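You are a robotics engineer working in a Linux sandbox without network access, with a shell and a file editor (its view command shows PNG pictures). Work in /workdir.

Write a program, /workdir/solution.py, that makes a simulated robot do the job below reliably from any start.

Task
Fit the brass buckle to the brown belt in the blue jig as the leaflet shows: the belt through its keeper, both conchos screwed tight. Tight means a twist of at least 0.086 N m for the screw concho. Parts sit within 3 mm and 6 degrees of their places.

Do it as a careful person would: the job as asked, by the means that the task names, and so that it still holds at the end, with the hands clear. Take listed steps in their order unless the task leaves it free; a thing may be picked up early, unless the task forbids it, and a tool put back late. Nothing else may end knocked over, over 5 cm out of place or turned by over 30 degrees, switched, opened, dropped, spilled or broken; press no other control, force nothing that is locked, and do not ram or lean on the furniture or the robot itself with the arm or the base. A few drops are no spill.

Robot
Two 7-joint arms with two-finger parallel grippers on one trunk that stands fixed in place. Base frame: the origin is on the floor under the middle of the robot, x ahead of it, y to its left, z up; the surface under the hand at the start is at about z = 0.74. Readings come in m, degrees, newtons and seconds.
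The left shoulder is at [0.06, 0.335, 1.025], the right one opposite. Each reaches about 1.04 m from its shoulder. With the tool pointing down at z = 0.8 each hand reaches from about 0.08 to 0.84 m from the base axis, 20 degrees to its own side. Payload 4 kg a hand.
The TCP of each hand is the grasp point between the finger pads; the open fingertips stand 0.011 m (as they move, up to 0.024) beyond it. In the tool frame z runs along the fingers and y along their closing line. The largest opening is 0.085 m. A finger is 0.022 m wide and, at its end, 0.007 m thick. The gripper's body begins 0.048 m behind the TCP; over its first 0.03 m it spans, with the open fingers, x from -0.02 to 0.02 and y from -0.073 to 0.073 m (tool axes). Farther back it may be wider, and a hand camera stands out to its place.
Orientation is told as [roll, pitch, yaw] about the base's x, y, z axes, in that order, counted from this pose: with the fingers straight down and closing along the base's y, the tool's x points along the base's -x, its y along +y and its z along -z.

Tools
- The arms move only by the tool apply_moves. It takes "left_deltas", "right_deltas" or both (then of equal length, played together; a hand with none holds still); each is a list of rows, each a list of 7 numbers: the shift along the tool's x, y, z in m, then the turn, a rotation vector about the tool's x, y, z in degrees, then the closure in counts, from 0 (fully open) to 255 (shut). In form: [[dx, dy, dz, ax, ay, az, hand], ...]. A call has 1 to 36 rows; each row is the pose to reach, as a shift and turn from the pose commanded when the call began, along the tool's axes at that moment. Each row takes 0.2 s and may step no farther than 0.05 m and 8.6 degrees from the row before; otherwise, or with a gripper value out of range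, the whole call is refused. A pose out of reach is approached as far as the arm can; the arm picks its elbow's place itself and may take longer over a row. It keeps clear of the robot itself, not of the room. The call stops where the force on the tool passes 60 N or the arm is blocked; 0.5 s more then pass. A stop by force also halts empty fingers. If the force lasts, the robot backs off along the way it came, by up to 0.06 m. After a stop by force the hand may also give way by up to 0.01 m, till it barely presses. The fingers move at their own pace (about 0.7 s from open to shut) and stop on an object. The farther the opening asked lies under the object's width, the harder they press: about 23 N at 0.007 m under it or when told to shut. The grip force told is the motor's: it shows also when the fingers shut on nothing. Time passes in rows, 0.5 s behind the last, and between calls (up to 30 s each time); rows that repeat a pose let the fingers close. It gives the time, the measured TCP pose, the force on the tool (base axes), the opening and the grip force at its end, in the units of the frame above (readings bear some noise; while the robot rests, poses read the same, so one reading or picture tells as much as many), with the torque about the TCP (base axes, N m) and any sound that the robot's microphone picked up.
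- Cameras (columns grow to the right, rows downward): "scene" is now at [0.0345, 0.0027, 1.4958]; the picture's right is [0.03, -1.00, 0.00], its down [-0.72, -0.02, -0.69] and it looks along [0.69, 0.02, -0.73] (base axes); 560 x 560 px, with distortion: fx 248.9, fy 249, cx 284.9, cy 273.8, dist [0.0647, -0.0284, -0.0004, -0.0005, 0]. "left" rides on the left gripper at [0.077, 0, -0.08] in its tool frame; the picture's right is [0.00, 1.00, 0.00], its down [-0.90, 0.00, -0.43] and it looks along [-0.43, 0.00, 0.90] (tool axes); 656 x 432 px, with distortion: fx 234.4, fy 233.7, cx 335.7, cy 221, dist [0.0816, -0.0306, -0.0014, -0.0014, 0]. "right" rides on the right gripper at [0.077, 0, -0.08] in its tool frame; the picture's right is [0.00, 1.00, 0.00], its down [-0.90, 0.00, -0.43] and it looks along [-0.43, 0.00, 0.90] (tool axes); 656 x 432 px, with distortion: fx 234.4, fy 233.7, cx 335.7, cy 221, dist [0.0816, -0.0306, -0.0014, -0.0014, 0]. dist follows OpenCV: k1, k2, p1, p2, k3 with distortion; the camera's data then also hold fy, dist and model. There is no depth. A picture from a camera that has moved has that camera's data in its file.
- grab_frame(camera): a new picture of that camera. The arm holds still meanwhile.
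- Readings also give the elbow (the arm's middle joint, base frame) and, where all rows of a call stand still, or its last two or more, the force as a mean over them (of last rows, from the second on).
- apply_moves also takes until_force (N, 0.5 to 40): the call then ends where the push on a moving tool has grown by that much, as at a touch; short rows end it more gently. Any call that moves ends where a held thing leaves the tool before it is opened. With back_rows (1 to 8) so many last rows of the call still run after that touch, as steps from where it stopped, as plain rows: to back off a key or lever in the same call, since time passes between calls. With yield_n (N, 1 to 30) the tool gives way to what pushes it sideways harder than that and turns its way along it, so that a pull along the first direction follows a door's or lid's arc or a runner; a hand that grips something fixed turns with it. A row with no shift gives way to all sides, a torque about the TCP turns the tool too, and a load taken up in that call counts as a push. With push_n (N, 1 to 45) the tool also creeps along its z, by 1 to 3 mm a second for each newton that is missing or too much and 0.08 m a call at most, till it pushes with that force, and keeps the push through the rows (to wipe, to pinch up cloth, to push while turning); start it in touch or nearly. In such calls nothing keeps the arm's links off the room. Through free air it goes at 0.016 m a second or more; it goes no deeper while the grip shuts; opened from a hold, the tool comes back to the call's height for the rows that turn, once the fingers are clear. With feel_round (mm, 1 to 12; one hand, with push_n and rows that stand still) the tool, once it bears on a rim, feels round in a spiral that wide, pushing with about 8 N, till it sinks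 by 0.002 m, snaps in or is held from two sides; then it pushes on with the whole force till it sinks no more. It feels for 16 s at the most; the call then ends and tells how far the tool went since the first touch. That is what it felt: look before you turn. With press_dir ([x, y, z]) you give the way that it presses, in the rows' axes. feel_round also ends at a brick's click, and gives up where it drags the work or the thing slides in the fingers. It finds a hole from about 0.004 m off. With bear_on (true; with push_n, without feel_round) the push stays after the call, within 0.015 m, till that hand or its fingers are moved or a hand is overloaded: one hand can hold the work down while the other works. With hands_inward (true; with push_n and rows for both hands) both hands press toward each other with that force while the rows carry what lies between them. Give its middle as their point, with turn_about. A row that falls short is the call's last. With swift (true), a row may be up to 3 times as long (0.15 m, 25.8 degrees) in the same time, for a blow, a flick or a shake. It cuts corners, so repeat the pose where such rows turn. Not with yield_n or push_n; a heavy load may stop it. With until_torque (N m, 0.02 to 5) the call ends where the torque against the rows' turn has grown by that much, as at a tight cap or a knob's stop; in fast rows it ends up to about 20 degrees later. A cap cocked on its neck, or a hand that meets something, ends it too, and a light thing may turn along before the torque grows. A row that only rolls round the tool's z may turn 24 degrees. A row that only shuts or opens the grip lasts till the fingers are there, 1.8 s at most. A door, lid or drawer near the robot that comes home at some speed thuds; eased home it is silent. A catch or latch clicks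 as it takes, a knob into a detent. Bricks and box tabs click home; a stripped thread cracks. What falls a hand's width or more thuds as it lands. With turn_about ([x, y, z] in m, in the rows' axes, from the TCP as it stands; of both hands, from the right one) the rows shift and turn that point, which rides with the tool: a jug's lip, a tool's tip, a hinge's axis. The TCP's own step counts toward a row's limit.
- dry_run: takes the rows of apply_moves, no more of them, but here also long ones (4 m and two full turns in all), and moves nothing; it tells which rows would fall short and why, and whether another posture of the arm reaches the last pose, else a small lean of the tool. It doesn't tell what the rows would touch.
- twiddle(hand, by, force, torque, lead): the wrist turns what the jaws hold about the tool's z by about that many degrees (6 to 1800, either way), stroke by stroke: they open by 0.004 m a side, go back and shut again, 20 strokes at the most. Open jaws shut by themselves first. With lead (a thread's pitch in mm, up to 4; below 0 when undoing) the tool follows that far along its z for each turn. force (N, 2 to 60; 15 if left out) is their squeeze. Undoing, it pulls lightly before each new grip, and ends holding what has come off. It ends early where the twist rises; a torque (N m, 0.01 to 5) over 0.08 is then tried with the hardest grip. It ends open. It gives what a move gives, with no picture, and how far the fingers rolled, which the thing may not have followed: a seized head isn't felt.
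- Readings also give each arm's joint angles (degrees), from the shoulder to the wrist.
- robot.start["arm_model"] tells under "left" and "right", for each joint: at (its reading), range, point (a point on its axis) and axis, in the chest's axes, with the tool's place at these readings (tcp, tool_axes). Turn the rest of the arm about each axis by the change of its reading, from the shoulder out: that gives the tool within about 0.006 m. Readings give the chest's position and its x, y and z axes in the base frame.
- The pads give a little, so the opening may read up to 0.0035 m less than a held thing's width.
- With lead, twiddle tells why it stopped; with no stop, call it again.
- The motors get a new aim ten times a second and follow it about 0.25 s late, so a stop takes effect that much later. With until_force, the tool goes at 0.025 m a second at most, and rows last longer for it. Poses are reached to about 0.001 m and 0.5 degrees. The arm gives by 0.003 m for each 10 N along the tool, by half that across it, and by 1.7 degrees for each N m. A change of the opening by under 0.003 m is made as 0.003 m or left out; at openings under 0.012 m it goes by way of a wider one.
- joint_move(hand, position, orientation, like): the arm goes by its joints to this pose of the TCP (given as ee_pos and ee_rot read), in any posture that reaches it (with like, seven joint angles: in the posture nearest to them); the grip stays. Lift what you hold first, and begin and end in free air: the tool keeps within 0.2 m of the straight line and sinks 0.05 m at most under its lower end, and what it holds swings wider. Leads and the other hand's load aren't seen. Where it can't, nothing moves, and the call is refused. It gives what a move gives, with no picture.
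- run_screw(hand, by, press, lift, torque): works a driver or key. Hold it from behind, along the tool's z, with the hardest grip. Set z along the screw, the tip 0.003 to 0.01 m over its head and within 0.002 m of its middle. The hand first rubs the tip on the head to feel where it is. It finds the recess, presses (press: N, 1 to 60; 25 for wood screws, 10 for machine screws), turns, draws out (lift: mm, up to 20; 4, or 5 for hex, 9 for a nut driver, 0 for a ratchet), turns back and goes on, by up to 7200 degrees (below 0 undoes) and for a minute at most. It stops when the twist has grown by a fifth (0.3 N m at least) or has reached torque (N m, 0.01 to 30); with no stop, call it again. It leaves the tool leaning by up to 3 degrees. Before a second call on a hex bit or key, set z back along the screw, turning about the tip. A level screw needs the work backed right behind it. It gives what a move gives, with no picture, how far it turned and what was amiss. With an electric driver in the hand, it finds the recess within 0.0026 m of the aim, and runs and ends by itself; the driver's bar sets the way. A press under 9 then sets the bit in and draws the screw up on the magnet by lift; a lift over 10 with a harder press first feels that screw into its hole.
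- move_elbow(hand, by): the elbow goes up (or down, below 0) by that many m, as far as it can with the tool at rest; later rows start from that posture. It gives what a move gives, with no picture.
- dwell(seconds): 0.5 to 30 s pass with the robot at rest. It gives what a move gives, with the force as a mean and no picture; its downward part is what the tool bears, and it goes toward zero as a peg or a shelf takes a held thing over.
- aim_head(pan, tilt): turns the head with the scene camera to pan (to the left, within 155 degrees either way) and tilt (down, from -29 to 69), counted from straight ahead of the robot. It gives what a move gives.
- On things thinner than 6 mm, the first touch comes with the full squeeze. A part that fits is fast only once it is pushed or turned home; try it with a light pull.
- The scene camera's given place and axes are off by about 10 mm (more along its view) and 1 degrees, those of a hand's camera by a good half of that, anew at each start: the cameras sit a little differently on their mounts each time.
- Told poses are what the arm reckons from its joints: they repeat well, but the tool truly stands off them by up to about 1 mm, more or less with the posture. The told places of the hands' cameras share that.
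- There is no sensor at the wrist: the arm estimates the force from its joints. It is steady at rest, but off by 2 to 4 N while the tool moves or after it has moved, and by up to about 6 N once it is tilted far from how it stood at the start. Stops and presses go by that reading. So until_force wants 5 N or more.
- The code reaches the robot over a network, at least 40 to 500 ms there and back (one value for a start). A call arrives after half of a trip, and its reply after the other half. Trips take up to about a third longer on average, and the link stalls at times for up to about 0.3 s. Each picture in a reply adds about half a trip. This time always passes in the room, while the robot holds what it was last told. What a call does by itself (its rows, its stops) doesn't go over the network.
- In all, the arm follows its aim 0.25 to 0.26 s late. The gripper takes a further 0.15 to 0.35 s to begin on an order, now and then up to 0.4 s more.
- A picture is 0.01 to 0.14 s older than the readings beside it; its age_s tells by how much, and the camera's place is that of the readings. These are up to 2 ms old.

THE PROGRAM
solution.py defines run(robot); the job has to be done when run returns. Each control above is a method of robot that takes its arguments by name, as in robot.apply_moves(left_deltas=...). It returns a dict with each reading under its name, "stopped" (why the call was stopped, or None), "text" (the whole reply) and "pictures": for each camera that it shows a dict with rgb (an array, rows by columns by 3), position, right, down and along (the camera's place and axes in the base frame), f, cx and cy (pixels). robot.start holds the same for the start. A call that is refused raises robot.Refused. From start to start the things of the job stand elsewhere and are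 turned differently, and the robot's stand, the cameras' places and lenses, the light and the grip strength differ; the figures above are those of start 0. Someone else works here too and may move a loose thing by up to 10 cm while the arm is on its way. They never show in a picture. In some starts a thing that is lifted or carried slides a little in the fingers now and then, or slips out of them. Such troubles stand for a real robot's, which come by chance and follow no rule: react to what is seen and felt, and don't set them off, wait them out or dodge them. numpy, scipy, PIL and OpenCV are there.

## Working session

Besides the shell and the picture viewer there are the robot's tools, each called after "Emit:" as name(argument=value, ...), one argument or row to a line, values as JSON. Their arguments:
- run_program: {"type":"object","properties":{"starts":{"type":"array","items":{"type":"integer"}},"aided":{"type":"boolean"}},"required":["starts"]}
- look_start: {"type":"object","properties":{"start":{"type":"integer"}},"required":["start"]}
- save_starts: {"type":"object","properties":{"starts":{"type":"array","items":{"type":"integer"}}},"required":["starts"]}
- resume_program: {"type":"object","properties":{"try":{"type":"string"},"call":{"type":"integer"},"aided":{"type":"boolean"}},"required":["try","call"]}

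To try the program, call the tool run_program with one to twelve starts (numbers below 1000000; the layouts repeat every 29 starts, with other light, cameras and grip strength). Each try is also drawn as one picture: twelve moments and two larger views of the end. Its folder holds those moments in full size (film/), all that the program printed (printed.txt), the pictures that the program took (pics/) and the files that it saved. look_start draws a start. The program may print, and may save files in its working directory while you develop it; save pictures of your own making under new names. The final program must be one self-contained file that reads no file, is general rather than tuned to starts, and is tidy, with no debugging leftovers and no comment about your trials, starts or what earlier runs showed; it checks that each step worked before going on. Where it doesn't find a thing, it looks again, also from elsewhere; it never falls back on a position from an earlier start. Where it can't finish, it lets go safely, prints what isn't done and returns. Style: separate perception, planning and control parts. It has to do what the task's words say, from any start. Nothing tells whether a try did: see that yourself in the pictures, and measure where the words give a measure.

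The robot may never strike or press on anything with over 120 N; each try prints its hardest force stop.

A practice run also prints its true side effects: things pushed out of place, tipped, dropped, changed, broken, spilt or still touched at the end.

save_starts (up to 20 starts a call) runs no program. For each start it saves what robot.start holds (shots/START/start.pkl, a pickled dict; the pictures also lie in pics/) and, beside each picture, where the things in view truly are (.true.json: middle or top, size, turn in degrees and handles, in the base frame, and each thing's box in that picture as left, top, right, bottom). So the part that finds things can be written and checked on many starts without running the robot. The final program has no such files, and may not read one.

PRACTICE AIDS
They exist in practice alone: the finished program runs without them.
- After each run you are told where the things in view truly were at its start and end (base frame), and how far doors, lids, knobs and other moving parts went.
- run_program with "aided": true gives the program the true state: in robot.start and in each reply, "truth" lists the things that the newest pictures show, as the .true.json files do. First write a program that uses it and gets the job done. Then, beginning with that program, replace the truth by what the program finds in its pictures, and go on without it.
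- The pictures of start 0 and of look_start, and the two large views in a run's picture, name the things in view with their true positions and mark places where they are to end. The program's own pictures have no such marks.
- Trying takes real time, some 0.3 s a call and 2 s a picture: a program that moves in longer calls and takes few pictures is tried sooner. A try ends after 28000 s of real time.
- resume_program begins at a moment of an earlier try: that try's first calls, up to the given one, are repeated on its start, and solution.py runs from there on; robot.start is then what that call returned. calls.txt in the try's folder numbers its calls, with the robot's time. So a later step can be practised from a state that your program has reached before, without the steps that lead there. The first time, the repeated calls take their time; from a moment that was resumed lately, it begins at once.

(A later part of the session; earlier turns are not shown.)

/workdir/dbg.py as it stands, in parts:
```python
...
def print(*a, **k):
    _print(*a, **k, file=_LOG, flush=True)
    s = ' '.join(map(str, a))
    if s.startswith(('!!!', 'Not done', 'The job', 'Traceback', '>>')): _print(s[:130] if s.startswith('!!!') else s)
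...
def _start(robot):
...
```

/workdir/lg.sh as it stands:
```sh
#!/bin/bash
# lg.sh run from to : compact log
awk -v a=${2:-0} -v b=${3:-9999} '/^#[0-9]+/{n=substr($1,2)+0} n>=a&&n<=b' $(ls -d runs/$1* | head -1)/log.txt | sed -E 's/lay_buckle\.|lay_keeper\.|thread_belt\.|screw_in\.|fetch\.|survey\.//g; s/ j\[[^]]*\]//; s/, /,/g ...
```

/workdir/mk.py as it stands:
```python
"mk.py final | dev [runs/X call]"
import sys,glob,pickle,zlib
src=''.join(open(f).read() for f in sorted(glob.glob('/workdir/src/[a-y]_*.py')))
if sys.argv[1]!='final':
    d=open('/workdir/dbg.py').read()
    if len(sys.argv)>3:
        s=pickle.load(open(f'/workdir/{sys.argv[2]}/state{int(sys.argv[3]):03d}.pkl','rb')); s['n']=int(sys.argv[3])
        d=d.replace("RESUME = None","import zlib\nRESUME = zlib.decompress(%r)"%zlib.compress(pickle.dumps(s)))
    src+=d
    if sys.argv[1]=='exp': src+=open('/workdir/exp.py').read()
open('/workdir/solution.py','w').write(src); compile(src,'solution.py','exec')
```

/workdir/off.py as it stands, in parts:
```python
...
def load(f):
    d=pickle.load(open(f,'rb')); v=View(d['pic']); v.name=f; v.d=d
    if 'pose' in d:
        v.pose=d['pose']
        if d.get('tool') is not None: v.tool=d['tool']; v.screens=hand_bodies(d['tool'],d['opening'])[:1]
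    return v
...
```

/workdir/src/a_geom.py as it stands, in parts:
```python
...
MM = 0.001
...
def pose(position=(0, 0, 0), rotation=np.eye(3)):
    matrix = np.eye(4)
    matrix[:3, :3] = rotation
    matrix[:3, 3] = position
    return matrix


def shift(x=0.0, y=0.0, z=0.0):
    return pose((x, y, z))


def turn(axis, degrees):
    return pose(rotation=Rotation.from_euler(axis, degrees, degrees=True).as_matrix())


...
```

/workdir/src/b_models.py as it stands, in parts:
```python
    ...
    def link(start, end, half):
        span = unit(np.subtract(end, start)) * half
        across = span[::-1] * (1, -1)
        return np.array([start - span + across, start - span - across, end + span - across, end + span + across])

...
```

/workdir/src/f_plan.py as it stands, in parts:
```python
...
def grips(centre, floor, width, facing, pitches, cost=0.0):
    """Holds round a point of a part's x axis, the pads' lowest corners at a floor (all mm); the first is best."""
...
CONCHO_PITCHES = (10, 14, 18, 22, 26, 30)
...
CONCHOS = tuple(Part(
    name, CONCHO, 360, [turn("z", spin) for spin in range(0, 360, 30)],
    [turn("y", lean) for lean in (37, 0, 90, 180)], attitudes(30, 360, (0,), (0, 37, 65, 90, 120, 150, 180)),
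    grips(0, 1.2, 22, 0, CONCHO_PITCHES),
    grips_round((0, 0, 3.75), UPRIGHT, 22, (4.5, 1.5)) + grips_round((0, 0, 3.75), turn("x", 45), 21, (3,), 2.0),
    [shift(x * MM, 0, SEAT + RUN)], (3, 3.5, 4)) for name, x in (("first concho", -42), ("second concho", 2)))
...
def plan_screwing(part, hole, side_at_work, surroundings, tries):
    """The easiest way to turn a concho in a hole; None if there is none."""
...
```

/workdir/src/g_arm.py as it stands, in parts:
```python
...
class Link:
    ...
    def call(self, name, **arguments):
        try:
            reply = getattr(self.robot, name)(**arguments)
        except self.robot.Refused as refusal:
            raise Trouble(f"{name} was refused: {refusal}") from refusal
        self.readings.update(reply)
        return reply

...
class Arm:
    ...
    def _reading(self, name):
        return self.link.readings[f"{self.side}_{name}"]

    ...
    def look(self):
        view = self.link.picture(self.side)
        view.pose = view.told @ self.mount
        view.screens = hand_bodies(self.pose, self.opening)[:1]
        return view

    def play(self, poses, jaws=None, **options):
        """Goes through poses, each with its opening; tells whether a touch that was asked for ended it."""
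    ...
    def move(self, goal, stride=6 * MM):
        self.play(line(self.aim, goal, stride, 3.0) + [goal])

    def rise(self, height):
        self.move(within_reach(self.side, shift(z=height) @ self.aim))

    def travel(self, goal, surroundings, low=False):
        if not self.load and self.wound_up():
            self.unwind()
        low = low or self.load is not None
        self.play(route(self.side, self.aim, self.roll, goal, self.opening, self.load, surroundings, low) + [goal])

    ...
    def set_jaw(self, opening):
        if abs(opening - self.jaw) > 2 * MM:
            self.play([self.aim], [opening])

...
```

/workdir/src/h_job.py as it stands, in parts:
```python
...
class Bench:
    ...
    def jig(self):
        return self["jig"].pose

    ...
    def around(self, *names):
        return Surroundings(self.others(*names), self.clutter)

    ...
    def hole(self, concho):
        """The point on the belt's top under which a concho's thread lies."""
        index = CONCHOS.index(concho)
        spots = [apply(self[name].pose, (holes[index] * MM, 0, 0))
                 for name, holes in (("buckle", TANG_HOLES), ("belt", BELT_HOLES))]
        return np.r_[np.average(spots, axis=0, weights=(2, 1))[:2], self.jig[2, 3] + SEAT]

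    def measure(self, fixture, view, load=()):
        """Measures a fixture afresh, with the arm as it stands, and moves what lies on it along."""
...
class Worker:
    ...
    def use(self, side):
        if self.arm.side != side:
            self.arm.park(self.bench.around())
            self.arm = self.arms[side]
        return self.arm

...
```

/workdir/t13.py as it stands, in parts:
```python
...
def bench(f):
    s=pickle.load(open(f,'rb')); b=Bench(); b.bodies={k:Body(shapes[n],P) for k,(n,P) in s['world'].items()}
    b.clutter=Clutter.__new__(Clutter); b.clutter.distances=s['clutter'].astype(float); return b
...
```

```bash
cd /workdir; W=200 ./lg.sh 024_start4 151 240 | cut -c1-200 | head -120; python3 - <<'E'
import pickle,glob
for f in sorted(glob.glob('runs/024_start4/v*.pkl')):
    v=pickle.load(open(f,'rb'))
    print(f[-8:], [(t['centre'],t['yaw'],t['foot_top_z']) for t in v['truth'] if t['name']=='screw concho' and t['centre'][1]>-0.1])
E
```

```text
#152 357s r turn_tight.travel [704.9,38.3,816.8] [-0.1,17.8,-100.1] F[1.1,-3.2,-1.0] o31.6/0
     fit  jig m0.86 c0.71 [704.9,-0.1,740.1] h-89.9 t0.1 moved 0.6/0.1
#154 358s r turn_tight.move [704.2,38.6,813.9] [-0.1,17.8,-100.1] F[0.8,-2.3,-0.5] o31.6/0
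#155 361s r turn_tight.feel [704.2,38.5,795.2] [0.3,18.4,-100.0] F[-0.1,-0.3,-0.4] o31.6/0
     short -0.2
#156 362s r turn_tight.move [704.2,38.6,795.5] [0.3,18.4,-100.0] F[-0.1,-0.4,-0.3] o31.6/0
#157 370s r turn_tight [704.1,38.7,795.4] [-0.1,17.9,-100.2] F[-1.9,-3.1,-0.6] o31.6/0
#158 377s r turn_tight [704.7,38.7,794.9] [-0.1,18.1,-100.1] F[-1.0,-2.1,-2.2] o31.6/0
#159 384s r turn_tight [704.3,38.7,795.4] [0.0,18.0,-99.8] F[-0.2,-1.5,-1.6] o31.6/0
#160 391s r turn_tight [704.0,38.8,795.0] [0.1,18.0,-100.3] F[0.4,-1.9,-0.4] o31.6/0
#161 398s r turn_tight [703.6,38.4,795.8] [-0.1,17.8,-100.2] F[-0.7,-1.0,-2.1] o31.6/0
#162 406s r turn_tight [705.6,38.0,795.6] [0.3,18.1,-100.0] F[-0.4,-2.0,-0.3] o31.6/0
#163 413s r turn_tight [703.9,39.2,795.1] [-0.1,17.8,-100.0] F[-1.8,-0.6,-0.2] o30.8/0
#164 420s r turn_tight [704.8,38.3,795.2] [0.0,18.3,-99.9] F[1.0,-1.6,0.8] o30.8/0
#165 427s r turn_tight [704.8,38.4,794.9] [-0.1,17.8,-100.4] F[0.0,-2.1,-1.4] o31.6/0
#166 435s r turn_tight [704.0,38.4,795.0] [0.0,18.0,-100.1] F[-0.7,-1.3,-1.5] o31.6/0
#167 442s r turn_tight [704.2,39.1,796.2] [0.2,18.1,-100.0] F[0.8,-1.6,-1.6] o31.6/0
#168 450s r turn_tight [704.7,38.5,795.4] [0.2,18.0,-100.1] F[1.4,-0.3,-0.9] o31.6/0
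#169 457s r turn_tight [703.9,38.9,794.6] [-0.2,18.1,-100.1] F[0.1,0.0,-0.7] o30.8/0
#170 459s r turn_tight [705.0,37.7,802.9] [0.3,18.5,-132.5] F[0.5,-1.2,-1.3] o0.0/22 stopped in row 6 (right hand): the held thing left the tool; the commanded pose is now the measured one
!!! TROUBLE at 170: stopped in row 6 (right hand): the held thing left the tool; the commanded pose is now the measured one
stopped in row 6 (right hand): the held thing left the tool; the commanded pose is now the measured one
=== STEP after call 170: recover
#171 462s r recover.free_hand.rise.move [704.9,38.0,833.2] [0.3,18.6,-132.5] F[-0.1,-0.5,-2.2] o30.8/0
=== STEP after call 171: review
#173 466s r review.view_of.travel [626.6,-31.2,876.2] [-0.2,19.9,-152.2] F[0.2,-1.2,-0.9] o60.1/0
     fit  jig m0.99 c0.83 [704.1,-0.3,739.6] h-89.8 t0.1 moved 0.9/0.1
     fit  buckle m0.95 c0.88 [704.7,51.5,759.5] h-89.8 t0.1 moved 0.5/0.1 | true [0.706,0.052] z0.76 h-90.0 t0
     fit  keeper m0.85 c0.92 [704.0,-38.5,760.7] h-89.6 t0.0 moved 0.1/0.2 | true [0.705,-0.038] z0.761 h-90.0 t0
     fit  belt m0.98 c0.91 [704.6,-31.5,763.8] h-90.4 t0.2 moved 1.3/0.6 | true [0.705,-0.031] z0.764 h-90.0 t0
=== STEP after call 174: turn_tight first concho
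     plan screwing ('left',10,36,120)
#175 472s r turn_tight.use.park.travel [400.4,-560.1,999.6] [0.2,0.1,145.0] F[-0.5,-0.3,-2.0] o60.1/0
#177 479s l turn_tight.travel [703.3,40.1,815.3] [0.1,9.8,-144.0] F[-0.8,-0.6,0.3] o31.6/0
     fit  jig m0.89 c0.85 [705.2,1.1,740.3] h-90.2 t0.2 moved 1.8/0.4
#179 481s l turn_tight.move [705.1,41.7,812.4] [0.1,9.8,-144.0] F[-0.3,-1.1,0.5] o31.6/0
#180 484s l turn_tight.feel [705.3,41.3,794.5] [-0.3,10.1,-144.1] F[-0.1,-0.8,-0.9] o31.2/0
     short 0.0
#181 485s l turn_tight.move [705.4,41.3,794.9] [-0.3,10.1,-144.1] F[-0.1,-0.7,-0.8] o31.2/0
#182 493s l turn_tight [703.7,41.9,794.1] [0.1,10.2,-144.0] F[0.7,-0.7,-2.1] o30.8/0
#183 501s l turn_tight [704.4,41.2,795.0] [-0.1,10.2,-144.4] F[-1.4,-0.6,-1.6] o30.8/0
#184 509s l turn_tight [705.3,41.3,794.9] [0.0,10.2,-144.2] F[0.1,-1.2,-1.3] o30.8/0
#185 517s l turn_tight [704.4,42.0,793.7] [0.0,10.1,-144.2] F[-0.6,0.0,-0.5] o30.8/0
#186 526s l turn_tight [704.4,41.1,794.7] [0.2,10.0,-144.2] F[0.0,-0.6,0.0] o30.8/0
#187 534s l turn_tight [704.4,42.3,794.3] [-0.1,9.8,-144.0] F[0.4,-0.3,-2.2] o30.4/0
#188 542s l turn_tight [704.9,41.8,795.2] [0.2,10.0,-143.8] F[0.0,-1.2,-0.5] o30.8/0
#189 550s l turn_tight [704.3,41.5,794.3] [-0.1,9.8,-144.2] F[0.9,-1.2,0.5] o30.8/0
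#190 558s l turn_tight [704.6,41.9,794.3] [0.1,9.9,-144.2] F[-1.1,-0.5,-0.4] o30.8/0
#191 566s l turn_tight [705.3,41.8,793.9] [-0.2,9.9,-143.9] F[0.1,-0.4,-0.6] o30.8/0
#192 574s l turn_tight [704.3,40.5,794.7] [0.0,10.2,-144.3] F[-0.8,-0.5,-1.1] o30.8/0
#193 582s l turn_tight [704.5,41.2,794.4] [-0.2,9.9,-144.1] F[-0.9,-0.6,-1.2] o30.8/0
#194 586s l turn_tight.move [704.5,43.7,794.9] [-0.1,10.0,165.9] F[-0.6,-0.8,-0.4] o30.8/0
#195 598s l turn_tight.twiddle [704.1,42.2,794.7] [-1.2,10.0,159.1] F[-0.3,-0.5,-0.5] o32.4/0 fingers rolled: 2.0 strokes: 2 stopped: the twist at the wrist rose to the torque asked for
#196 600s l turn_tight.rise.move [704.5,42.4,819.9] [-1.2,10.1,159.1] F[-1.1,-1.5,-0.8] o32.4/0
=== STEP after call 196: move_on second concho
     plan second concho FINAL[r f0 p10 r0 w22/40 c0.1 d0 [704.3,-266.7,756.7] h0.3 t0.3][r f30 p10 r0 w22/40 c0.1 d0 [705.1,-0.8,771.3] h29.8 t0.2] 0s
#197 606s l move_on.pick.use.park.travel [399.8,560.4,999.1] [0.3,0.0,-145.1] F[0.4,-0.5,-0.9] o32.4/0
#199 612s r move_on.pick.travel [702.1,-265.6,807.6] [0.3,10.2,-179.8] F[1.5,-0.7,-1.3] o40.0/0
     fit  holder m0.85 c0.86 [704.0,-240.9,740.1] h90.3 t0.3 moved 0.5/0.1
     fit  concho m1.00 c0.97 [704.3,-266.6,756.2] h0.3 t0.3 moved 0.2/0.0 | true [0.705,-0.266] z0.749 h-90.0 t0
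     again [704.3,-266.6,756.2] h0.3 t0.3 | true [0.705,-0.266] z0.749 h-90.0 t0
#201 614s r move_on.pick.move [702.4,-266.6,806.8] [0.3,10.2,-179.8] F[0.9,-1.3,-0.6] o40.0/0
#202 616s r move_on.pick.feel [702.1,-266.6,783.5] [0.3,10.2,-179.3] F[0.5,-1.9,-0.2] o40.0/0
     short 0.2
#204 620s r move_on.set_concho.carry.move [702.6,-266.0,801.9] [0.3,10.2,-179.3] F[-0.3,-0.7,-1.6] o22.0/27
#205 627s r move_on.set_concho.carry.travel [703.5,-2.0,819.6] [0.0,10.3,-150.4] F[0.7,-0.4,-1.3] o21.6/27
     held concho m0.53 [705.5,-0.8,791.9] h29.6 t0.1 d[0.3,0.1,-0.2] | true [0.705,0.0] z0.784 h-75.0 t1
     fit  jig m0.89 c0.81 [704.6,-0.4,739.8] h-89.8 t0.2 moved 1.7/0.4
#207 631s r move_on.set_concho.line_up.move [704.3,-4.4,805.4] [0.4,10.1,-149.4] F[2.0,-1.3,-1.0] o21.6/27
     held concho m0.72 [706.1,-2.9,777.7] h30.4 t0.2 d[0.4,0.2,-0.0] | true [0.706,-0.003] z0.77 h-74.0 t1
     fit  jig m0.87 c0.84 [704.6,-0.4,739.9] h-89.8 t0.2 moved 0.1/0.1
#209 633s r move_on.set_concho.line_up.move [703.2,-3.7,805.2] [0.0,9.6,-150.1] F[0.2,-0.7,-1.1] o21.6/27
#210 637s r move_on.set_concho.sink.touch_down.feel [703.0,-4.1,798.7] [0.2,9.7,-150.1] F[1.2,-0.5,0.8] o21.6/27 stopped in row 13 (right hand): force
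     short 0.0
#212 640s r move_on.rise.move [702.9,-3.7,833.5] [0.2,9.7,-150.1] F[-1.2,-0.6,-1.6] o30.8/0
     fit  jig m0.89 c0.83 [704.7,-0.4,739.9] h-89.8 t0.1 moved 0.2/0.0
     fit  concho m1.00 c0.99 [704.7,-2.9,770.9] h30.2 t0.0 moved 0.3/0.4 | true [0.705,-0.003] z0.764 h-74.0 t0
=== STEP after call 213: turn_tight second concho
     plan screwing ('right',14,82,110)
#214 645s r turn_tight.travel [705.4,-5.1,816.4] [0.1,13.9,-98.3] F[-0.3,-1.1,-1.6] o30.4/0
     fit  jig m0.93 c0.79 [705.1,-0.2,740.3] h-89.9 t0.2 moved 0.6/0.1
#216 647s r turn_tight.move [705.4,-5.2,812.9] [0.1,13.9,-97.8] F[-0.6,-0.7,-0.9] o30.4/0
#217 649s r turn_tight.feel [705.9,-5.5,795.7] [-0.1,14.1,-98.1] F[-0.4,-1.6,-0.7] o30.4/0
     short 0.5
#218 651s r turn_tight.move [706.1,-5.4,795.9] [-0.1,14.1,-98.1] F[-0.2,-1.3,-0.4] o30.4/0
#219 658s r turn_tight [705.1,-5.2,795.3] [0.0,14.2,-98.3] F[-0.8,0.8,-1.3] o31.6/0
#220 666s r turn_tight [705.0,-6.0,795.1] [0.0,13.8,-98.2] F[-0.1,-0.7,-1.8] o31.6/0
#221 674s r turn_tight [704.9,-4.8,795.2] [0.1,14.0,-97.9] F[1.1,-1.6,-2.1] o31.6/0
#222 681s r turn_tight [706.1,-5.2,795.7] [0.0,14.0,-98.0] F[0.3,-1.5,-2.1] o30.8/0
#223 688s r turn_tight [705.8,-5.3,794.4] [0.2,14.0,-98.0] F[-1.2,-0.2,0.2] o31.6/0
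#224 696s r turn_tight [705.2,-4.5,795.8] [0.0,14.1,-98.1] F[0.4,-0.6,-0.9] o31.6/0
#225 704s r turn_tight [705.5,-5.4,795.0] [-0.1,13.9,-98.3] F[-0.4,-1.3,-2.5] o30.8/0
#226 712s r turn_tight [705.7,-5.5,795.6] [0.1,14.0,-98.3] F[-0.8,-1.5,-0.5] o31.6/0
#227 719s r turn_tight [705.1,-4.6,794.5] [-0.3,14.0,-97.9] F[-0.4,-0.3,-0.8] o31.6/0
#228 727s r turn_tight [705.7,-5.2,795.1] [0.2,14.2,-98.1] F[-0.4,-1.6,-1.5] o31.6/0
#229 735s r turn_tight [705.2,-5.5,795.3] [-0.3,14.0,-98.2] F[1.3,-0.8,-0.3] o31.6/0
#230 742s r turn_tight [706.3,-5.6,795.5] [0.0,14.1,-98.2] F[0.2,-1.8,0.9] o31.6/0
#231 750s r turn_tight [705.2,-5.0,795.2] [0.0,13.8,-98.1] F[0.6,-2.0,-1.2] o30.8/0
#232 754s r turn_tight.move [703.3,-4.1,795.1] [0.0,14.0,-143.2] F[1.5,-0.8,-1.1] o30.8/0
#233 766s r turn_tight.twiddle [703.4,-3.9,795.0] [-0.5,14.2,-144.1] F[0.6,-2.5,-1.1] o32.8/0 fingers rolled: 2.0 strokes: 2 stopped: the twist at the wrist rose to the torque asked for
#234 768s r turn_tight.rise.move [703.5,-4.3,819.9] [-0.4,14.2,-144.1] F[1.4,-1.1,-2.7] o32.8/0
=== STEP after call 234: None
#235 770s r free_hand.rise.move [702.7,-3.6,849.9] [-0.5,14.2,-144.1] F[-0.1,0.5,-1.1] o32.8/0
#236 775s r park.travel [398.3,-558.6,1001.7] [0.2,0.3,144.8] F[1.9,0.2,-1.4] o32.8/0
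The job is done.
v153.pkl [([0.705, 0.042, 0.773], -60.0, [0.763, 0.782])]
v174.pkl [([0.706, 0.042, 0.77], 98.0, [0.761, 0.779])]
v178.pkl [([0.706, 0.042, 0.77], 98.0, [0.761, 0.779])]
v200.pkl [([0.705, 0.042, 0.77], 41.0, [0.761, 0.779])]
v206.pkl [([0.705, 0.042, 0.77], 41.0, [0.761, 0.779]), ([0.705, 0.0, 0.794], -75.0, [0.784, 0.803])]
v208.pkl [([0.705, 0.042, 0.77], 41.0, [0.761, 0.779]), ([0.706, -0.003, 0.779], -74.0, [0.77, 0.788])]
v213.pkl [([0.705, 0.041, 0.77], 40.0, [0.761, 0.779]), ([0.705, -0.003, 0.773], -74.0, [0.764, 0.782])]
v215.pkl [([0.705, 0.041, 0.77], 40.0, [0.761, 0.779]), ([0.705, -0.003, 0.773], -74.0, [0.764, 0.782])]
```

```bash
cd /workdir; cp exp.py old/exp_old.py; cat > exp.py <<'E'

def run(robot):
    job = _start(robot); bench = job.bench; concho = CONCHOS[0]
    plan = plan_screwing(concho, bench.hole(concho), 'right', bench.around(concho.name), job.tries)
    arm = job.use(plan.side); spare = 31 * MM
    def hand(swung, z, x=0, y=0):
        return shift(z=z * MM) @ pose(bench.hole(concho)) @ turn("z", plan.first - swung) @ shift(x * MM, y * MM) @ plan.grip.tool
    arm.set_jaw(spare); arm.travel(hand(0, 22), bench.around(), low=True); bench.measure("jig", arm.look())
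    def trial(z, x=0, y=0, ask=0, swung=0):
        arm.move(hand(swung, z, x, y)); z0 = arm.pose[2, 3]
        try: arm.play([arm.aim] * 5, [ask * MM] * 5); s = ''
        except Trouble: s = 'LEFT'
        _print(f"z{z} x{x} y{y} ask{ask} sw{swung}: z0 {z0*1e3:.1f} dz {(arm.pose[2,3]-z0)*1e3:.1f} o{arm.opening*1e3:.1f} f{arm._reading('gripper_force'):.0f} F{arm._reading('ft_force')} {s}")
        arm.play([arm.aim], [spare])
    try:
        for z in (6, 5, 4, 3.5, 3, 2.5, 2, 1): trial(z)
        for z in (5, 4, 3): trial(z, ask=18)
        for y in (-2, -1, 1, 2): trial(2, y=y)
        for sw in (30, 60, 90):
            for z in (5, 4, 3): trial(z, swung=sw)
        for z in (6, 5, 4): trial(z, x=3)
        for z in (4, 3, 2): trial(z, x=-3)
    except Exception: _print(traceback.format_exc()[-600:])
    arm.rise(0.03); v = arm.look()
E
python3 mk.py exp runs/023_start4 151 && echo ok
```

```text
ok
```

Emit:
resume_program(
  try="023_start4",
  call=151,
  aided=true,
)

```text
start 4: the program ran to its end; ended at 378 s after 14 calls; force stops 0; side effects: none; picture: runs/025_start4/film.png
truly, at the start (base frame, m): brass buckle middle [0.537, 0.115, 0.744], turned -80.0 degrees; belt keeper middle [0.79, -0.019, 0.747], turned -94.0 degrees; drilled belt strap middle [0.547, -0.123, 0.773], turned -123.0 degrees; screw concho middle [0.705, -0.214, 0.758], turned -90.0 degrees; screw concho middle [0.705, -0.266, 0.758], turned -90.0 degrees; brass buckle prong middle [0.529, 0.159, 0.751], turned to -0.0 degrees (shut 0.0, open 75.0)
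truly, at the end (base frame, m): brass buckle middle [0.706, 0.052, 0.764], turned -90.0 degrees; belt keeper middle [0.705, -0.038, 0.769], turned -90.0 degrees; drilled belt strap middle [0.705, -0.031, 0.797], turned -90.0 degrees; screw concho middle [0.706, 0.042, 0.773], turned -57.0 degrees; screw concho middle [0.705, -0.266, 0.758], turned -90.0 degrees; brass buckle prong middle [0.706, 0.097, 0.771], turned to -0.0 degrees (shut 0.0, open 75.0); buckle leaflet middle [0.966, 0.005, 0.873], turned -95.0 degrees; thumb nut middle [0.605, 0.55, 0.747], turned -90.0 degrees; thumb nut middle [0.605, 0.475, 0.747], turned -90.0 degrees; stop pin middle [0.68, 0.545, 0.761], turned -90.0 degrees; drive punch middle [0.77, 0.423, 0.782], turned -90.0 degrees; drive punch middle [0.77, 0.459, 0.782], turned -90.0 degrees; drive punch middle [0.77, 0.567, 0.782], turned -90.0 degrees; drive punch middle [0.77, 0.531, 0.782], turned -90.0 degrees; drive punch middle [0.77, 0.495, 0.782], turned -90.0 degrees
truly, parts that move: brass buckle prong turns from 0 (shut) to 75 (open) degrees: -0 at the start, -0 to -0 on the way, -0 at the end
z6 x0 y0 ask0 sw0: z0 802.0 dz 3.1 o0.0 f17 F[-0.6, -1.2, 2.2] 
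z5 x0 y0 ask0 sw0: z0 798.0 dz -0.3 o22.0 f27 F[-1.3, -2.2, -1.4] 
!!! TROUBLE at 161: the right arm fell short
z4 x0 y0 ask0 sw0: z0 800.2 dz 5.1 o0.0 f17 F[-0.8, -2.4, 3.4] LEFT
!!! TROUBLE at 163: the right arm fell short
ost recent call last):
  File "solution.py", line 2106, in run
    for z in (6, 5, 4, 3.5, 3, 2.5, 2, 1): trial(z)
                                           ~~~~~^^^
  File "solution.py", line 2100, in trial
    arm.move(hand(swung, z, x, y)); z0 = arm.pose[2, 3]
    ~~~~~~~~^^^^^^^^^^^^^^^^^^^^^^
  File "solution.py", line 1354, in move
    self.play(line(self.aim, goal, stride, 3.0) + [goal])
    ~~~~~~~~~^^^^^^^^^^^^^^^^^^^^^^^^^^^^^^^^^^^^^^^^^^^^
  File "solution.py", line 1347, in play
    raise Shortfall(f"the {self.side} arm fell short")
<run_path>.Shortfall: the right arm fell short
```

```bash
cd /workdir; cat > exp.py <<'E'

def run(robot):
    job = _start(robot); bench = job.bench; concho = CONCHOS[0]
    plan = plan_screwing(concho, bench.hole(concho), 'right', bench.around(concho.name), job.tries)
    arm = job.use(plan.side); spare = 31 * MM
    def hand(swung, z, x=0, y=0):
        return shift(z=z * MM) @ pose(bench.hole(concho)) @ turn("z", plan.first - swung) @ shift(x * MM, y * MM) @ plan.grip.tool
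    arm.set_jaw(spare); arm.travel(hand(0, 22), bench.around(), low=True); bench.measure("jig", arm.look())
    def trial(z, x=0, y=0, ask=0, swung=0):
        arm.move(hand(swung, z, x, y)); arm.move(hand(swung, z, x, y)); z0 = arm.pose[2, 3]; keep = arm.aim; err = (inverse(hand(swung, z, x, y)) @ arm.pose)[:2, 3] * 1e3
        r = arm.link.call("apply_moves", right_deltas=[[0] * 6 + [round(255 * (1 - ask / 85))]] * 5); s = r['stopped'] or ''
        _print(f"z{z} x{x} y{y} ask{ask} sw{swung}: z0 {z0*1e3:.1f} err{err.round(1)} dz {(arm.pose[2,3]-z0)*1e3:.1f} o{arm.opening*1e3:.1f} f{arm._reading('gripper_force'):.0f} {s[:20]}")
        if s: arm.aim = arm.pose
        arm.play([arm.aim], [spare])
    try:
        for z in (5, 4, 3.5, 3, 2.5, 2, 1): trial(z)
        for z in (5, 4, 3): trial(z, ask=18)
        for y in (-2, -1, 1, 2): trial(2, y=y)
        for y in (-2, 2): trial(1, y=y)
        for sw in (30, 60, 90):
            for z in (4, 3): trial(z, swung=sw)
        for z in (5, 4): trial(z, x=3)
        for z in (3, 2): trial(z, x=-3)
    except Exception: _print(traceback.format_exc()[-600:])
    arm.rise(0.03); v = arm.look()
E
python3 mk.py exp runs/023_start4 151 && echo ok
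```

```text
ok
```

Emit:
resume_program(
  try="023_start4",
  call=151,
  aided=true,
)

```text
start 4: the program ran to its end; ended at 368 s after 8 calls; force stops 0; side effects: none; picture: runs/026_start4/film.png
truly, at the start (base frame, m): brass buckle middle [0.537, 0.115, 0.744], turned -80.0 degrees; belt keeper middle [0.79, -0.019, 0.747], turned -94.0 degrees; drilled belt strap middle [0.547, -0.123, 0.773], turned -123.0 degrees; screw concho middle [0.705, -0.214, 0.758], turned -90.0 degrees; screw concho middle [0.705, -0.266, 0.758], turned -90.0 degrees; brass buckle prong middle [0.529, 0.159, 0.751], turned to -0.0 degrees (shut 0.0, open 75.0)
truly, at the end (base frame, m): brass buckle middle [0.706, 0.052, 0.764], turned -90.0 degrees; belt keeper middle [0.705, -0.038, 0.769], turned -90.0 degrees; drilled belt strap middle [0.705, -0.031, 0.797], turned -90.0 degrees; screw concho middle [0.705, 0.042, 0.773], turned -58.0 degrees; screw concho middle [0.705, -0.266, 0.758], turned -90.0 degrees; brass buckle prong middle [0.706, 0.097, 0.771], turned to -0.0 degrees (shut 0.0, open 75.0); buckle leaflet middle [0.966, 0.005, 0.873], turned -95.0 degrees; thumb nut middle [0.605, 0.55, 0.747], turned -90.0 degrees; thumb nut middle [0.605, 0.475, 0.747], turned -90.0 degrees; stop pin middle [0.68, 0.545, 0.761], turned -90.0 degrees; drive punch middle [0.77, 0.423, 0.782], turned -90.0 degrees; drive punch middle [0.77, 0.459, 0.782], turned -90.0 degrees; drive punch middle [0.77, 0.567, 0.782], turned -90.0 degrees; drive punch middle [0.77, 0.531, 0.782], turned -90.0 degrees; drive punch middle [0.77, 0.495, 0.782], turned -90.0 degrees
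truly, parts that move: brass buckle prong turns from 0 (shut) to 75 (open) degrees: -0 at the start, -0 to -0 on the way, -0 at the end
z5 x0 y0 ask0 sw0: z0 799.7 err[-0.4  0.1] dz 5.3 o0.0 f17 
!!! TROUBLE at 157: the right arm fell short
Traceback (most recent call last):
  File "solution.py", line 2106, in run
    for z in (5, 4, 3.5, 3, 2.5, 2, 1): trial(z)
                                        ~~~~~^^^
  File "solution.py", line 2104, in trial
    arm.play([arm.aim], [spare])
    ~~~~~~~~^^^^^^^^^^^^^^^^^^^^
  File "solution.py", line 1347, in play
    raise Shortfall(f"the {self.side} arm fell short")
<run_path>.Shortfall: the right arm fell short
```

```bash
cd /workdir; cat runs/026_start4/log.txt | cut -c1-250 | head; cat runs/025_start4/log.txt | sed -E 's/ j\[[^]]*\]//' | cut -c1-250 | head -24
```

```text
     plan screwing ('right', 18, 80, 100)
#152 357s r travel [704.7, 38.4, 817.5] [0.1, 17.9, -100.3] j[11, 72, -48, 40, 33, 67, 43] F[1.5, -2.5, -1.5] o31.6/0
#153 LOOK right 
     fit  jig m0.88 c0.71 [705.1, -0.0, 739.8] h-89.8 t0.2 moved 0.6/0.1
#154 359s r move [704.8, 38.4, 801.6] [0.2, 17.9, -99.8] j[11, 73, -47, 40, 33, 65, 44] F[-0.2, -0.6, -1.1] o31.6/0
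#155 360s r move [704.6, 38.6, 799.7] [0.1, 17.9, -99.8] j[11, 73, -47, 40, 33, 65, 44] F[0.9, -0.7, -0.7] o31.6/0
#156 363s r  [704.4, 38.7, 805.0] [0.2, 18.0, -100.3] j[11, 73, -47, 40, 33, 65, 43] F[-0.5, -1.5, 5.2] o0.0/17
#157 365s r  [704.3, 38.4, 805.1] [0.1, 17.9, -100.3] j[11, 73, -47, 40, 33, 66, 43] F[1.3, -0.5, -1.1] o30.8/0
!!! TROUBLE at 157: the right arm fell short
#158 367s r rise.move [704.8, 38.9, 830.7] [0.2, 17.9, -100.3] j[12, 71, -47, 39, 32, 68, 43] F[0.2, -0.2, -0.9] o30.8/0
     plan screwing ('right', 18, 80, 100)
#152 357s r travel [704.9, 38.6, 817.4] [0.0, 18.1, -100.3] F[0.9, -2.7, -2.0] o31.6/0
#153 LOOK right 
     fit  jig m0.86 c0.71 [705.1, -0.0, 739.8] h-89.8 t0.2 moved 0.6/0.1
#154 359s r move [704.7, 38.4, 802.0] [0.0, 18.1, -100.3] F[-1.1, -0.8, -0.8] o31.6/0
#155 362s r  [705.3, 38.5, 805.1] [0.1, 18.2, -99.8] F[-0.6, -1.2, 2.2] o0.0/17
#156 363s r  [705.3, 38.2, 804.9] [0.0, 18.1, -99.8] F[-0.1, -1.9, -2.8] o30.8/0
#157 365s r move [704.7, 38.3, 798.0] [0.0, 18.1, -100.3] F[-1.2, -1.4, -0.1] o30.8/0
#158 367s r  [704.6, 38.2, 797.7] [0.1, 17.6, -100.3] F[-1.3, -2.2, -1.4] o22.0/27
#159 368s r  [704.6, 38.2, 797.7] [0.1, 17.6, -100.3] F[-1.3, -1.9, -1.3] o31.6/0
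#160 370s r move [704.5, 39.2, 800.2] [0.0, 18.1, -99.8] F[-1.1, -2.9, -1.9] o31.6/0
#161 372s r  [705.2, 39.3, 805.3] [0.1, 18.2, -99.8] F[-0.8, -2.4, 3.4] o0.0/17
!!! TROUBLE at 161: the right arm fell short
#162 374s r  [705.2, 39.1, 805.4] [0.0, 18.0, -99.9] F[-0.4, -1.7, -2.0] o30.8/0
#163 375s r move [703.4, 38.6, 793.1] [0.0, 18.1, -100.3] F[0.2, 0.2, 0.9] o30.8/0
!!! TROUBLE at 163: the right arm fell short
#164 378s r rise.move [703.5, 38.4, 823.4] [0.0, 18.1, -100.3] F[-0.9, -2.3, -2.5] o30.8/0
#165 LOOK right 
```

```bash
cd /workdir; cat > exp.py <<'E'

def run(robot):
    job = _start(robot); bench = job.bench; concho = CONCHOS[0]
    plan = plan_screwing(concho, bench.hole(concho), 'right', bench.around(concho.name), job.tries)
    arm = job.use(plan.side); spare = 31 * MM
    def hand(swung, z, x=0, y=0):
        return shift(z=z * MM) @ pose(bench.hole(concho)) @ turn("z", plan.first - swung) @ shift(x * MM, y * MM) @ plan.grip.tool
    arm.set_jaw(spare); arm.travel(hand(0, 22), bench.around(), low=True); bench.measure("jig", arm.look())
    _print(hand(0, 0)[2, 3], bench.jig[2, 3])
    def trial(z, x=0, y=0, ask=0, swung=0):
        arm.move(hand(swung, z, x, y)); arm.move(hand(swung, z, x, y)); z0 = arm.pose[2, 3]; err = (inverse(hand(swung, z, x, y)) @ arm.pose)[:2, 3] * 1e3
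        f0 = arm._reading('ft_force')[2]
        r = arm.link.call("apply_moves", right_deltas=[[0] * 6 + [round(255 * (1 - ask / 85))]] * 4); s = r['stopped'] or ''
        _print(f"z{z} x{x} y{y} ask{ask} sw{swung}: z0 {z0*1e3:.1f} err{err.round(1)} dz {(arm.pose[2,3]-z0)*1e3:.1f} o{arm.opening*1e3:.1f} f{arm._reading('gripper_force'):.0f} Fz {f0} {arm._reading('ft_force')[2]} {s[:20]}")
        arm.aim = arm.pose
        arm.play([arm.aim], [spare])
    try:
        for z in (2.5, 2, 1.5, 1, 0.5, 0, -0.5, -1, -1.5, -2, -2.5, -3): trial(z)
        for z in (3, 2, 1, -2, -3): trial(z, ask=19)
        for z in (3, 2.5, 2, 1.5, 1): trial(z, x=4)
        for y in (-2, -1, 1, 2): trial(0, y=y)
        for sw in (50, 100):
            for z in (2, 1, 0, -1, -2): trial(z, swung=sw)
    except Exception: _print(traceback.format_exc()[-600:])
    arm.rise(0.03); v = arm.look()
E
python3 mk.py exp runs/024_start4 174 && echo ok; grep "turn_tight " runs/023_start3/log.txt | awk '{print $7}' | tr -d ']' | tr '\n' ' '
```

```text
ok
first 798.1 798.6 798.1 798.1 797.0 796.8 797.8 796.7 796.8 797.2 795.2 796.2 795.1 796.0 second 797.9 797.2 797.6 798.1 796.6 797.2 796.9 796.8 795.5 795.8 796.5 794.6 795.0 
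```

Emit:
resume_program(
  try="024_start4",
  call=174,
  aided=true,
)

```text
start 4: the program ran to its end; ended at 490 s after 14 calls; force stops 0; side effects: none; picture: runs/027_start4/film.png
truly, at the start (base frame, m): brass buckle middle [0.537, 0.115, 0.744], turned -80.0 degrees; belt keeper middle [0.79, -0.019, 0.747], turned -94.0 degrees; drilled belt strap middle [0.547, -0.123, 0.773], turned -123.0 degrees; screw concho middle [0.705, -0.214, 0.758], turned -90.0 degrees; screw concho middle [0.705, -0.266, 0.758], turned -90.0 degrees; brass buckle prong middle [0.529, 0.159, 0.751], turned to -0.0 degrees (shut 0.0, open 75.0)
truly, at the end (base frame, m): brass buckle middle [0.705, 0.052, 0.765], turned -90.0 degrees; belt keeper middle [0.705, -0.038, 0.769], turned -90.0 degrees; drilled belt strap middle [0.705, -0.031, 0.797], turned -90.0 degrees; screw concho middle [0.705, 0.042, 0.77], turned 101.0 degrees; screw concho middle [0.705, -0.266, 0.758], turned -90.0 degrees; brass buckle prong middle [0.706, 0.097, 0.771], turned to -0.0 degrees (shut 0.0, open 75.0); buckle leaflet middle [0.966, 0.005, 0.873], turned -95.0 degrees; thumb nut middle [0.605, 0.55, 0.747], turned -90.0 degrees; thumb nut middle [0.605, 0.475, 0.747], turned -90.0 degrees; stop pin middle [0.68, 0.545, 0.761], turned -90.0 degrees; drive punch middle [0.77, 0.423, 0.782], turned -90.0 degrees; drive punch middle [0.77, 0.459, 0.782], turned -90.0 degrees; drive punch middle [0.77, 0.567, 0.782], turned -90.0 degrees; drive punch middle [0.77, 0.531, 0.782], turned -90.0 degrees; drive punch middle [0.77, 0.495, 0.782], turned -90.0 degrees
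truly, parts that move: brass buckle prong turns from 0 (shut) to 75 (open) degrees: -0 at the start, -0 to -0 on the way, -0 at the end
0.7959109703283798 0.7401683018596515
z2.5 x0 y0 ask0 sw0: z0 798.4 err[ 0.2 -0.5] dz 3.9 o0.0 f22 Fz -0.1 3.4 
z2 x0 y0 ask0 sw0: z0 796.7 err[-0.4 -0. ] dz 5.4 o0.0 f17 Fz 0.4 5.1 
!!! TROUBLE at 186: the right arm fell short
                                                               ~~~~~^^^
  File "solution.py", line 2101, in trial
    arm.move(hand(swung, z, x, y)); arm.move(hand(swung, z, x, y)); z0 = arm.pose[2, 3]; err = (inverse(hand(swung, z, x, y)) @ arm.pose)[:2, 3] * 1e3
    ~~~~~~~~^^^^^^^^^^^^^^^^^^^^^^
  File "solution.py", line 1354, in move
    self.play(line(self.aim, goal, stride, 3.0) + [goal])
    ~~~~~~~~~^^^^^^^^^^^^^^^^^^^^^^^^^^^^^^^^^^^^^^^^^^^^
  File "solution.py", line 1347, in play
    raise Shortfall(f"the {self.side} arm fell short")
<run_path>.Shortfall: the right arm fell short
```

```bash
cd /workdir; cat runs/027_start4/log.txt | sed -E 's/ j\[[^]]*\]//' | cut -c1-250 | head -24
```

```text
     plan screwing ('right', 18, 80, 100)
#175 468s r set_jaw [626.8, -31.4, 875.9] [-0.2, 19.8, -152.2] F[0.3, -1.1, -0.8] o30.8/0
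#176 472s r travel [704.7, 38.2, 818.0] [0.2, 18.0, -99.9] F[0.8, -1.1, -1.3] o30.8/0
#177 LOOK right 
     fit  jig m0.87 c0.71 [705.2, -0.1, 740.2] h-89.8 t0.1 moved 1.2/0.1
#178 474s r move [704.8, 38.2, 797.9] [0.2, 18.0, -100.0] F[1.1, -0.3, -0.1] o30.8/0
#179 476s r move [704.9, 38.5, 798.4] [0.2, 18.0, -99.9] F[1.2, -0.4, -0.1] o30.8/0
#180 478s r  [706.5, 38.6, 802.3] [0.3, 18.1, -99.9] F[-1.4, -2.3, 3.4] o0.0/22
#181 480s r  [706.5, 38.3, 802.3] [0.2, 18.0, -100.0] F[-0.5, -1.7, -0.8] o30.8/0
#182 481s r move [704.7, 38.2, 793.8] [-0.3, 17.9, -100.1] F[-0.1, -0.9, 0.2] o30.8/0
#183 482s r move [705.3, 38.2, 796.7] [-0.2, 17.9, -100.1] F[-0.5, -0.6, 0.4] o30.8/0
#184 484s r  [705.8, 38.5, 802.1] [0.2, 18.2, -100.1] F[-0.3, -1.7, 5.1] o0.0/17
#185 486s r  [705.6, 38.3, 802.2] [0.2, 18.2, -100.1] F[0.7, -0.3, -0.6] o30.8/0
#186 488s r move [704.3, 37.9, 792.3] [-0.2, 18.1, -100.2] F[0.6, 0.4, 0.7] o30.8/0
!!! TROUBLE at 186: the right arm fell short
#187 490s r rise.move [704.3, 38.6, 822.3] [-0.3, 18.1, -100.3] F[-0.8, -2.2, -1.3] o30.8/0
#188 LOOK right 
```

```bash
cd /workdir; python3 - <<'E'
s=open('exp.py').read()
s=s.replace('''        arm.aim = arm.pose
        arm.play([arm.aim], [spare])
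''','''        if s: arm.aim = arm.pose
        arm.link.call("apply_moves", right_deltas=[[0] * 6 + [round(255 * (1 - 31 / 85))]])
''')
s=s.replace("(2.5, 2, 1.5, 1, 0.5, 0,","(1.5, 1, 0.5, 0,")
s=s.replace("(3, 2, 1, -2, -3): trial(z, ask=19)","(2, 1, 0, -2, -3): trial(z, ask=19)").replace("(3, 2.5, 2, 1.5, 1): trial(z, x=4)","(2.5, 2, 1.5, 1): trial(z, x=4)").replace("(2, 1, 0, -1, -2): trial(z, swung","(1, 0, -1, -2): trial(z, swung")
open('exp.py','w').write(s)
E
python3 mk.py exp runs/024_start4 174 && echo ok
```

```text
ok
```

Emit:
resume_program(
  try="024_start4",
  call=174,
  aided=true,
)

```text
start 4: the program ran to its end; ended at 674 s after 129 calls; force stops 0; side effects: none; picture: runs/028_start4/film.png
truly, at the start (base frame, m): brass buckle middle [0.537, 0.115, 0.744], turned -80.0 degrees; belt keeper middle [0.79, -0.019, 0.747], turned -94.0 degrees; drilled belt strap middle [0.547, -0.123, 0.773], turned -123.0 degrees; screw concho middle [0.705, -0.214, 0.758], turned -90.0 degrees; screw concho middle [0.705, -0.266, 0.758], turned -90.0 degrees; brass buckle prong middle [0.529, 0.159, 0.751], turned to -0.0 degrees (shut 0.0, open 75.0)
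truly, at the end (base frame, m): brass buckle middle [0.706, 0.052, 0.765], turned -90.0 degrees; belt keeper middle [0.705, -0.038, 0.769], turned -90.0 degrees; drilled belt strap middle [0.706, -0.031, 0.797], turned -90.0 degrees; screw concho middle [0.706, 0.042, 0.77], turned 108.0 degrees; screw concho middle [0.705, -0.266, 0.758], turned -90.0 degrees; brass buckle prong middle [0.706, 0.097, 0.771], turned to -0.0 degrees (shut 0.0, open 75.0); buckle leaflet middle [0.966, 0.005, 0.873], turned -95.0 degrees; thumb nut middle [0.605, 0.55, 0.747], turned -90.0 degrees; thumb nut middle [0.605, 0.475, 0.747], turned -90.0 degrees; stop pin middle [0.68, 0.545, 0.761], turned -90.0 degrees; drive punch middle [0.77, 0.423, 0.782], turned -90.0 degrees; drive punch middle [0.77, 0.459, 0.782], turned -90.0 degrees; drive punch middle [0.77, 0.567, 0.782], turned -90.0 degrees; drive punch middle [0.77, 0.531, 0.782], turned -90.0 degrees; drive punch middle [0.77, 0.495, 0.782], turned -90.0 degrees
truly, parts that move: brass buckle prong turns from 0 (shut) to 75 (open) degrees: -0 at the start, -0 to -0 on the way, -0 at the end
0.7958689455608021 0.7401262770920739
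z1.5 x0 y0 ask0 sw0: z0 797.6 err[ 0.1 -0.5] dz 4.7 o0.0 f17 Fz -1.1 4.4 
z1 x0 y0 ask0 sw0: z0 796.9 err[-0.  -0.5] dz 5.2 o0.0 f17 Fz -0.5 5.8 
z0.5 x0 y0 ask0 sw0: z0 796.3 err[-0.2 -0. ] dz 5.9 o0.0 f17 Fz -0.3 4.7 
z0 x0 y0 ask0 sw0: z0 796.1 err[-0.5  0.1] dz 6.5 o0.0 f16 Fz -1.7 5.7 
z-0.5 x0 y0 ask0 sw0: z0 795.2 err[ 0.8 -0.4] dz 0.0 o22.0 f27 Fz -0.9 -0.1 
z-1 x0 y0 ask0 sw0: z0 794.4 err[-0.3 -0.3] dz 1.4 o21.6 f27 Fz -2.1 -1.2 
z-1.5 x0 y0 ask0 sw0: z0 794.7 err[0.6 0.4] dz 0.3 o22.0 f27 Fz -1.3 -0.2 
z-2 x0 y0 ask0 sw0: z0 793.7 err[-0.1  0.1] dz 0.2 o22.0 f26 Fz -0.1 -0.7 
z-2.5 x0 y0 ask0 sw0: z0 792.7 err[-0.   0.1] dz 0.4 o22.0 f27 Fz -0.5 -0.4 
z-3 x0 y0 ask0 sw0: z0 792.7 err[-0.1 -0. ] dz 0.4 o22.0 f27 Fz -0.7 -0.3 
z2 x0 y0 ask19 sw0: z0 797.2 err[0.4 0. ] dz 0.9 o20.0 f0 Fz -1.2 0.1 
z1 x0 y0 ask19 sw0: z0 796.5 err[-0.4 -0.3] dz 3.8 o19.2 f0 Fz -0.6 -2.7 stopped in row 2 (ri
z0 x0 y0 ask19 sw0: z0 796.2 err[0.2 0.2] dz 0.1 o21.6 f18 Fz -0.8 -0.6 
z-2 x0 y0 ask19 sw0: z0 793.4 err[-0.  -0.3] dz 1.2 o22.0 f16 Fz -0.2 1.5 
z-3 x0 y0 ask19 sw0: z0 793.0 err[-0.3  0.6] dz -0.1 o22.0 f17 Fz -1.3 0.5 
z2.5 x4 y0 ask0 sw0: z0 798.3 err[-0.5  0.5] dz 5.2 o0.0 f17 Fz -2.0 3.8 
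z2 x4 y0 ask0 sw0: z0 797.8 err[ 0.1 -0.1] dz 5.6 o0.0 f17 Fz -0.3 5.0 
z1.5 x4 y0 ask0 sw0: z0 797.6 err[0.7 0. ] dz 5.8 o0.0 f17 Fz -1.1 3.6 
z1 x4 y0 ask0 sw0: z0 796.7 err[ 0.2 -0.6] dz 0.0 o22.0 f27 Fz -0.8 0.2 
z0 x0 y-2 ask0 sw0: z0 795.8 err[-0.1  0.3] dz 0.5 o21.6 f27 Fz -1.9 1.2 
z0 x0 y-1 ask0 sw0: z0 796.7 err[ 0.1 -0. ] dz 5.5 o0.0 f17 Fz -0.9 6.6 
z0 x0 y1 ask0 sw0: z0 795.6 err[ 0.2 -0. ] dz -0.1 o22.0 f27 Fz -1.4 -1.3 
z0 x0 y2 ask0 sw0: z0 794.6 err[-0.4  0.1] dz 7.5 o0.0 f17 Fz 0.2 6.5 
z1 x0 y0 ask0 sw50: z0 797.2 err[ 0.1 -0. ] dz 0.1 o21.2 f26 Fz -1.2 -1.2 
z0 x0 y0 ask0 sw50: z0 795.5 err[-0.3 -0.1] dz 0.1 o21.6 f28 Fz -0.8 0.0 
z-1 x0 y0 ask0 sw50: z0 795.1 err[0.1 0.9] dz -0.1 o21.6 f27 Fz -0.6 -0.9 
z-2 x0 y0 ask0 sw50: z0 793.9 err[ 0.3 -0.3] dz -0.3 o21.6 f27 Fz 0.3 -2.0 
z1 x0 y0 ask0 sw100: z0 797.0 err[0.3 0.2] dz 5.9 o0.0 f17 Fz -0.6 5.7 
z0 x0 y0 ask0 sw100: z0 795.6 err[-0.5  0. ] dz 0.4 o21.6 f27 Fz -1.0 -1.1 
z-1 x0 y0 ask0 sw100: z0 794.8 err[-0.2  0.1] dz -0.1 o21.6 f26 Fz -1.8 -2.1 
z-2 x0 y0 ask0 sw100: z0 794.5 err[ 0.1 -0.4] dz 0.0 o21.6 f27 Fz -0.3 -0.6
```

```bash
cd /workdir; cat > exp.py <<'E'

def run(robot):
    job = _start(robot); bench = job.bench; concho = CONCHOS[0]
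    try:
      for side in ('right', 'left'):
        arm = job.use(side); spare = 31 * MM
        for gi, facing in ((0, 0), (2, 0), (5, 0), (2, 80 if side == 'right' else -80)):
            grip = concho.grips[gi]
            def hand(z): return shift(z=z * MM) @ pose(bench.hole(concho)) @ turn("z", facing) @ grip.tool
            arm.set_jaw(spare); arm.travel(hand(22), bench.around(), low=True); bench.measure("jig", arm.look()); out = []
            arm.move(hand(0)); arm.move(hand(0))
            for z in (-1, -2, -3, -4, -5, -6, -7, -8):
                r = arm.link.call("apply_moves", **{side + '_deltas': [[*(arm.aim[2, :3] * -MM).tolist(), 0, 0, 0, round(255 * (1 - 31 / 85))]] * 3})
                out.append(f"{(arm.pose[2,3]-hand(0)[2,3])*1e3:.1f}/{arm._reading('ft_force')[2]:.0f}")
            _print(side, CONCHO_PITCHES[gi], facing, f'jig {bench.jig[2,3]*1e3:.1f}', *out)
            arm.aim = arm.pose
            with suppress(Trouble): arm.rise(0.02)
    except Exception: _print(traceback.format_exc()[-600:])
    arm.rise(0.03); v = arm.look()
E
python3 mk.py exp runs/024_start4 174 && echo ok
```

```text
ok
```

Emit:
resume_program(
  try="024_start4",
  call=174,
  aided=true,
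)

```text
start 4: the program ran to its end; ended at 643 s after 109 calls; force stops 0; side effects: none; picture: runs/029_start4/film.png
truly, at the start (base frame, m): brass buckle middle [0.537, 0.115, 0.744], turned -80.0 degrees; belt keeper middle [0.79, -0.019, 0.747], turned -94.0 degrees; drilled belt strap middle [0.547, -0.123, 0.773], turned -123.0 degrees; screw concho middle [0.705, -0.214, 0.758], turned -90.0 degrees; screw concho middle [0.705, -0.266, 0.758], turned -90.0 degrees; brass buckle prong middle [0.529, 0.159, 0.751], turned to -0.0 degrees (shut 0.0, open 75.0)
truly, at the end (base frame, m): brass buckle middle [0.705, 0.052, 0.765], turned -90.0 degrees; belt keeper middle [0.705, -0.038, 0.769], turned -90.0 degrees; drilled belt strap middle [0.705, -0.031, 0.797], turned -90.0 degrees; screw concho middle [0.705, 0.042, 0.77], turned 98.0 degrees; screw concho middle [0.705, -0.266, 0.758], turned -90.0 degrees; brass buckle prong middle [0.705, 0.097, 0.771], turned to -0.0 degrees (shut 0.0, open 75.0); buckle leaflet middle [0.966, 0.005, 0.873], turned -95.0 degrees; drive punch middle [0.77, 0.423, 0.782], turned -90.0 degrees; drive punch middle [0.77, 0.459, 0.782], turned -90.0 degrees
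truly, parts that move: brass buckle prong turns from 0 (shut) to 75 (open) degrees: -0 at the start, -0 to -0 on the way, -0 at the end
right 10 0 jig 740.3 -1.1/-1 -2.2/-0 -3.3/0 -3.9/0 -4.0/2 -4.0/3 -4.0/4 -4.1/6
right 18 0 jig 740.1 -1.0/-2 -2.1/-2 -2.9/-1 -3.6/-1 -3.6/1 -3.7/2 -3.7/3 -3.7/4
right 30 0 jig 740.1 -0.9/-1 -1.8/0 -2.8/-0 -3.3/1 -3.3/3 -3.3/4 -3.6/5 -3.6/6
!!! TROUBLE at 214: the right arm fell short
right 18 80 jig 739.9 -1.0/-1 -2.1/0 -3.2/-1 -4.1/-1 -4.2/1 -4.2/2 -4.2/4 -4.3/5
left 10 0 jig 740.2 -1.0/-1 -2.2/-1 -2.5/-0 -2.5/1 -2.6/3 -2.6/4 -2.6/5 -2.7/6
!!! TROUBLE at 242: the left arm fell short
left 18 0 jig 740.2 -1.0/-1 -2.1/0 -2.6/0 -2.5/2 -2.5/4 -2.5/5 -2.6/6 -2.6/8
!!! TROUBLE at 255: the left arm fell short
left 30 0 jig 740.1 -0.8/-0 -2.0/-1 -2.4/1 -2.5/3 -2.5/4 -2.5/5 -2.5/7 -2.6/8
!!! TROUBLE at 268: the left arm fell short
left 18 -80 jig 740.0 -1.2/-1 -2.4/-1 -3.1/0 -3.3/2 -3.3/3 -3.3/5 -3.3/6 -3.3/7
!!! TROUBLE at 281: the left arm fell short
```

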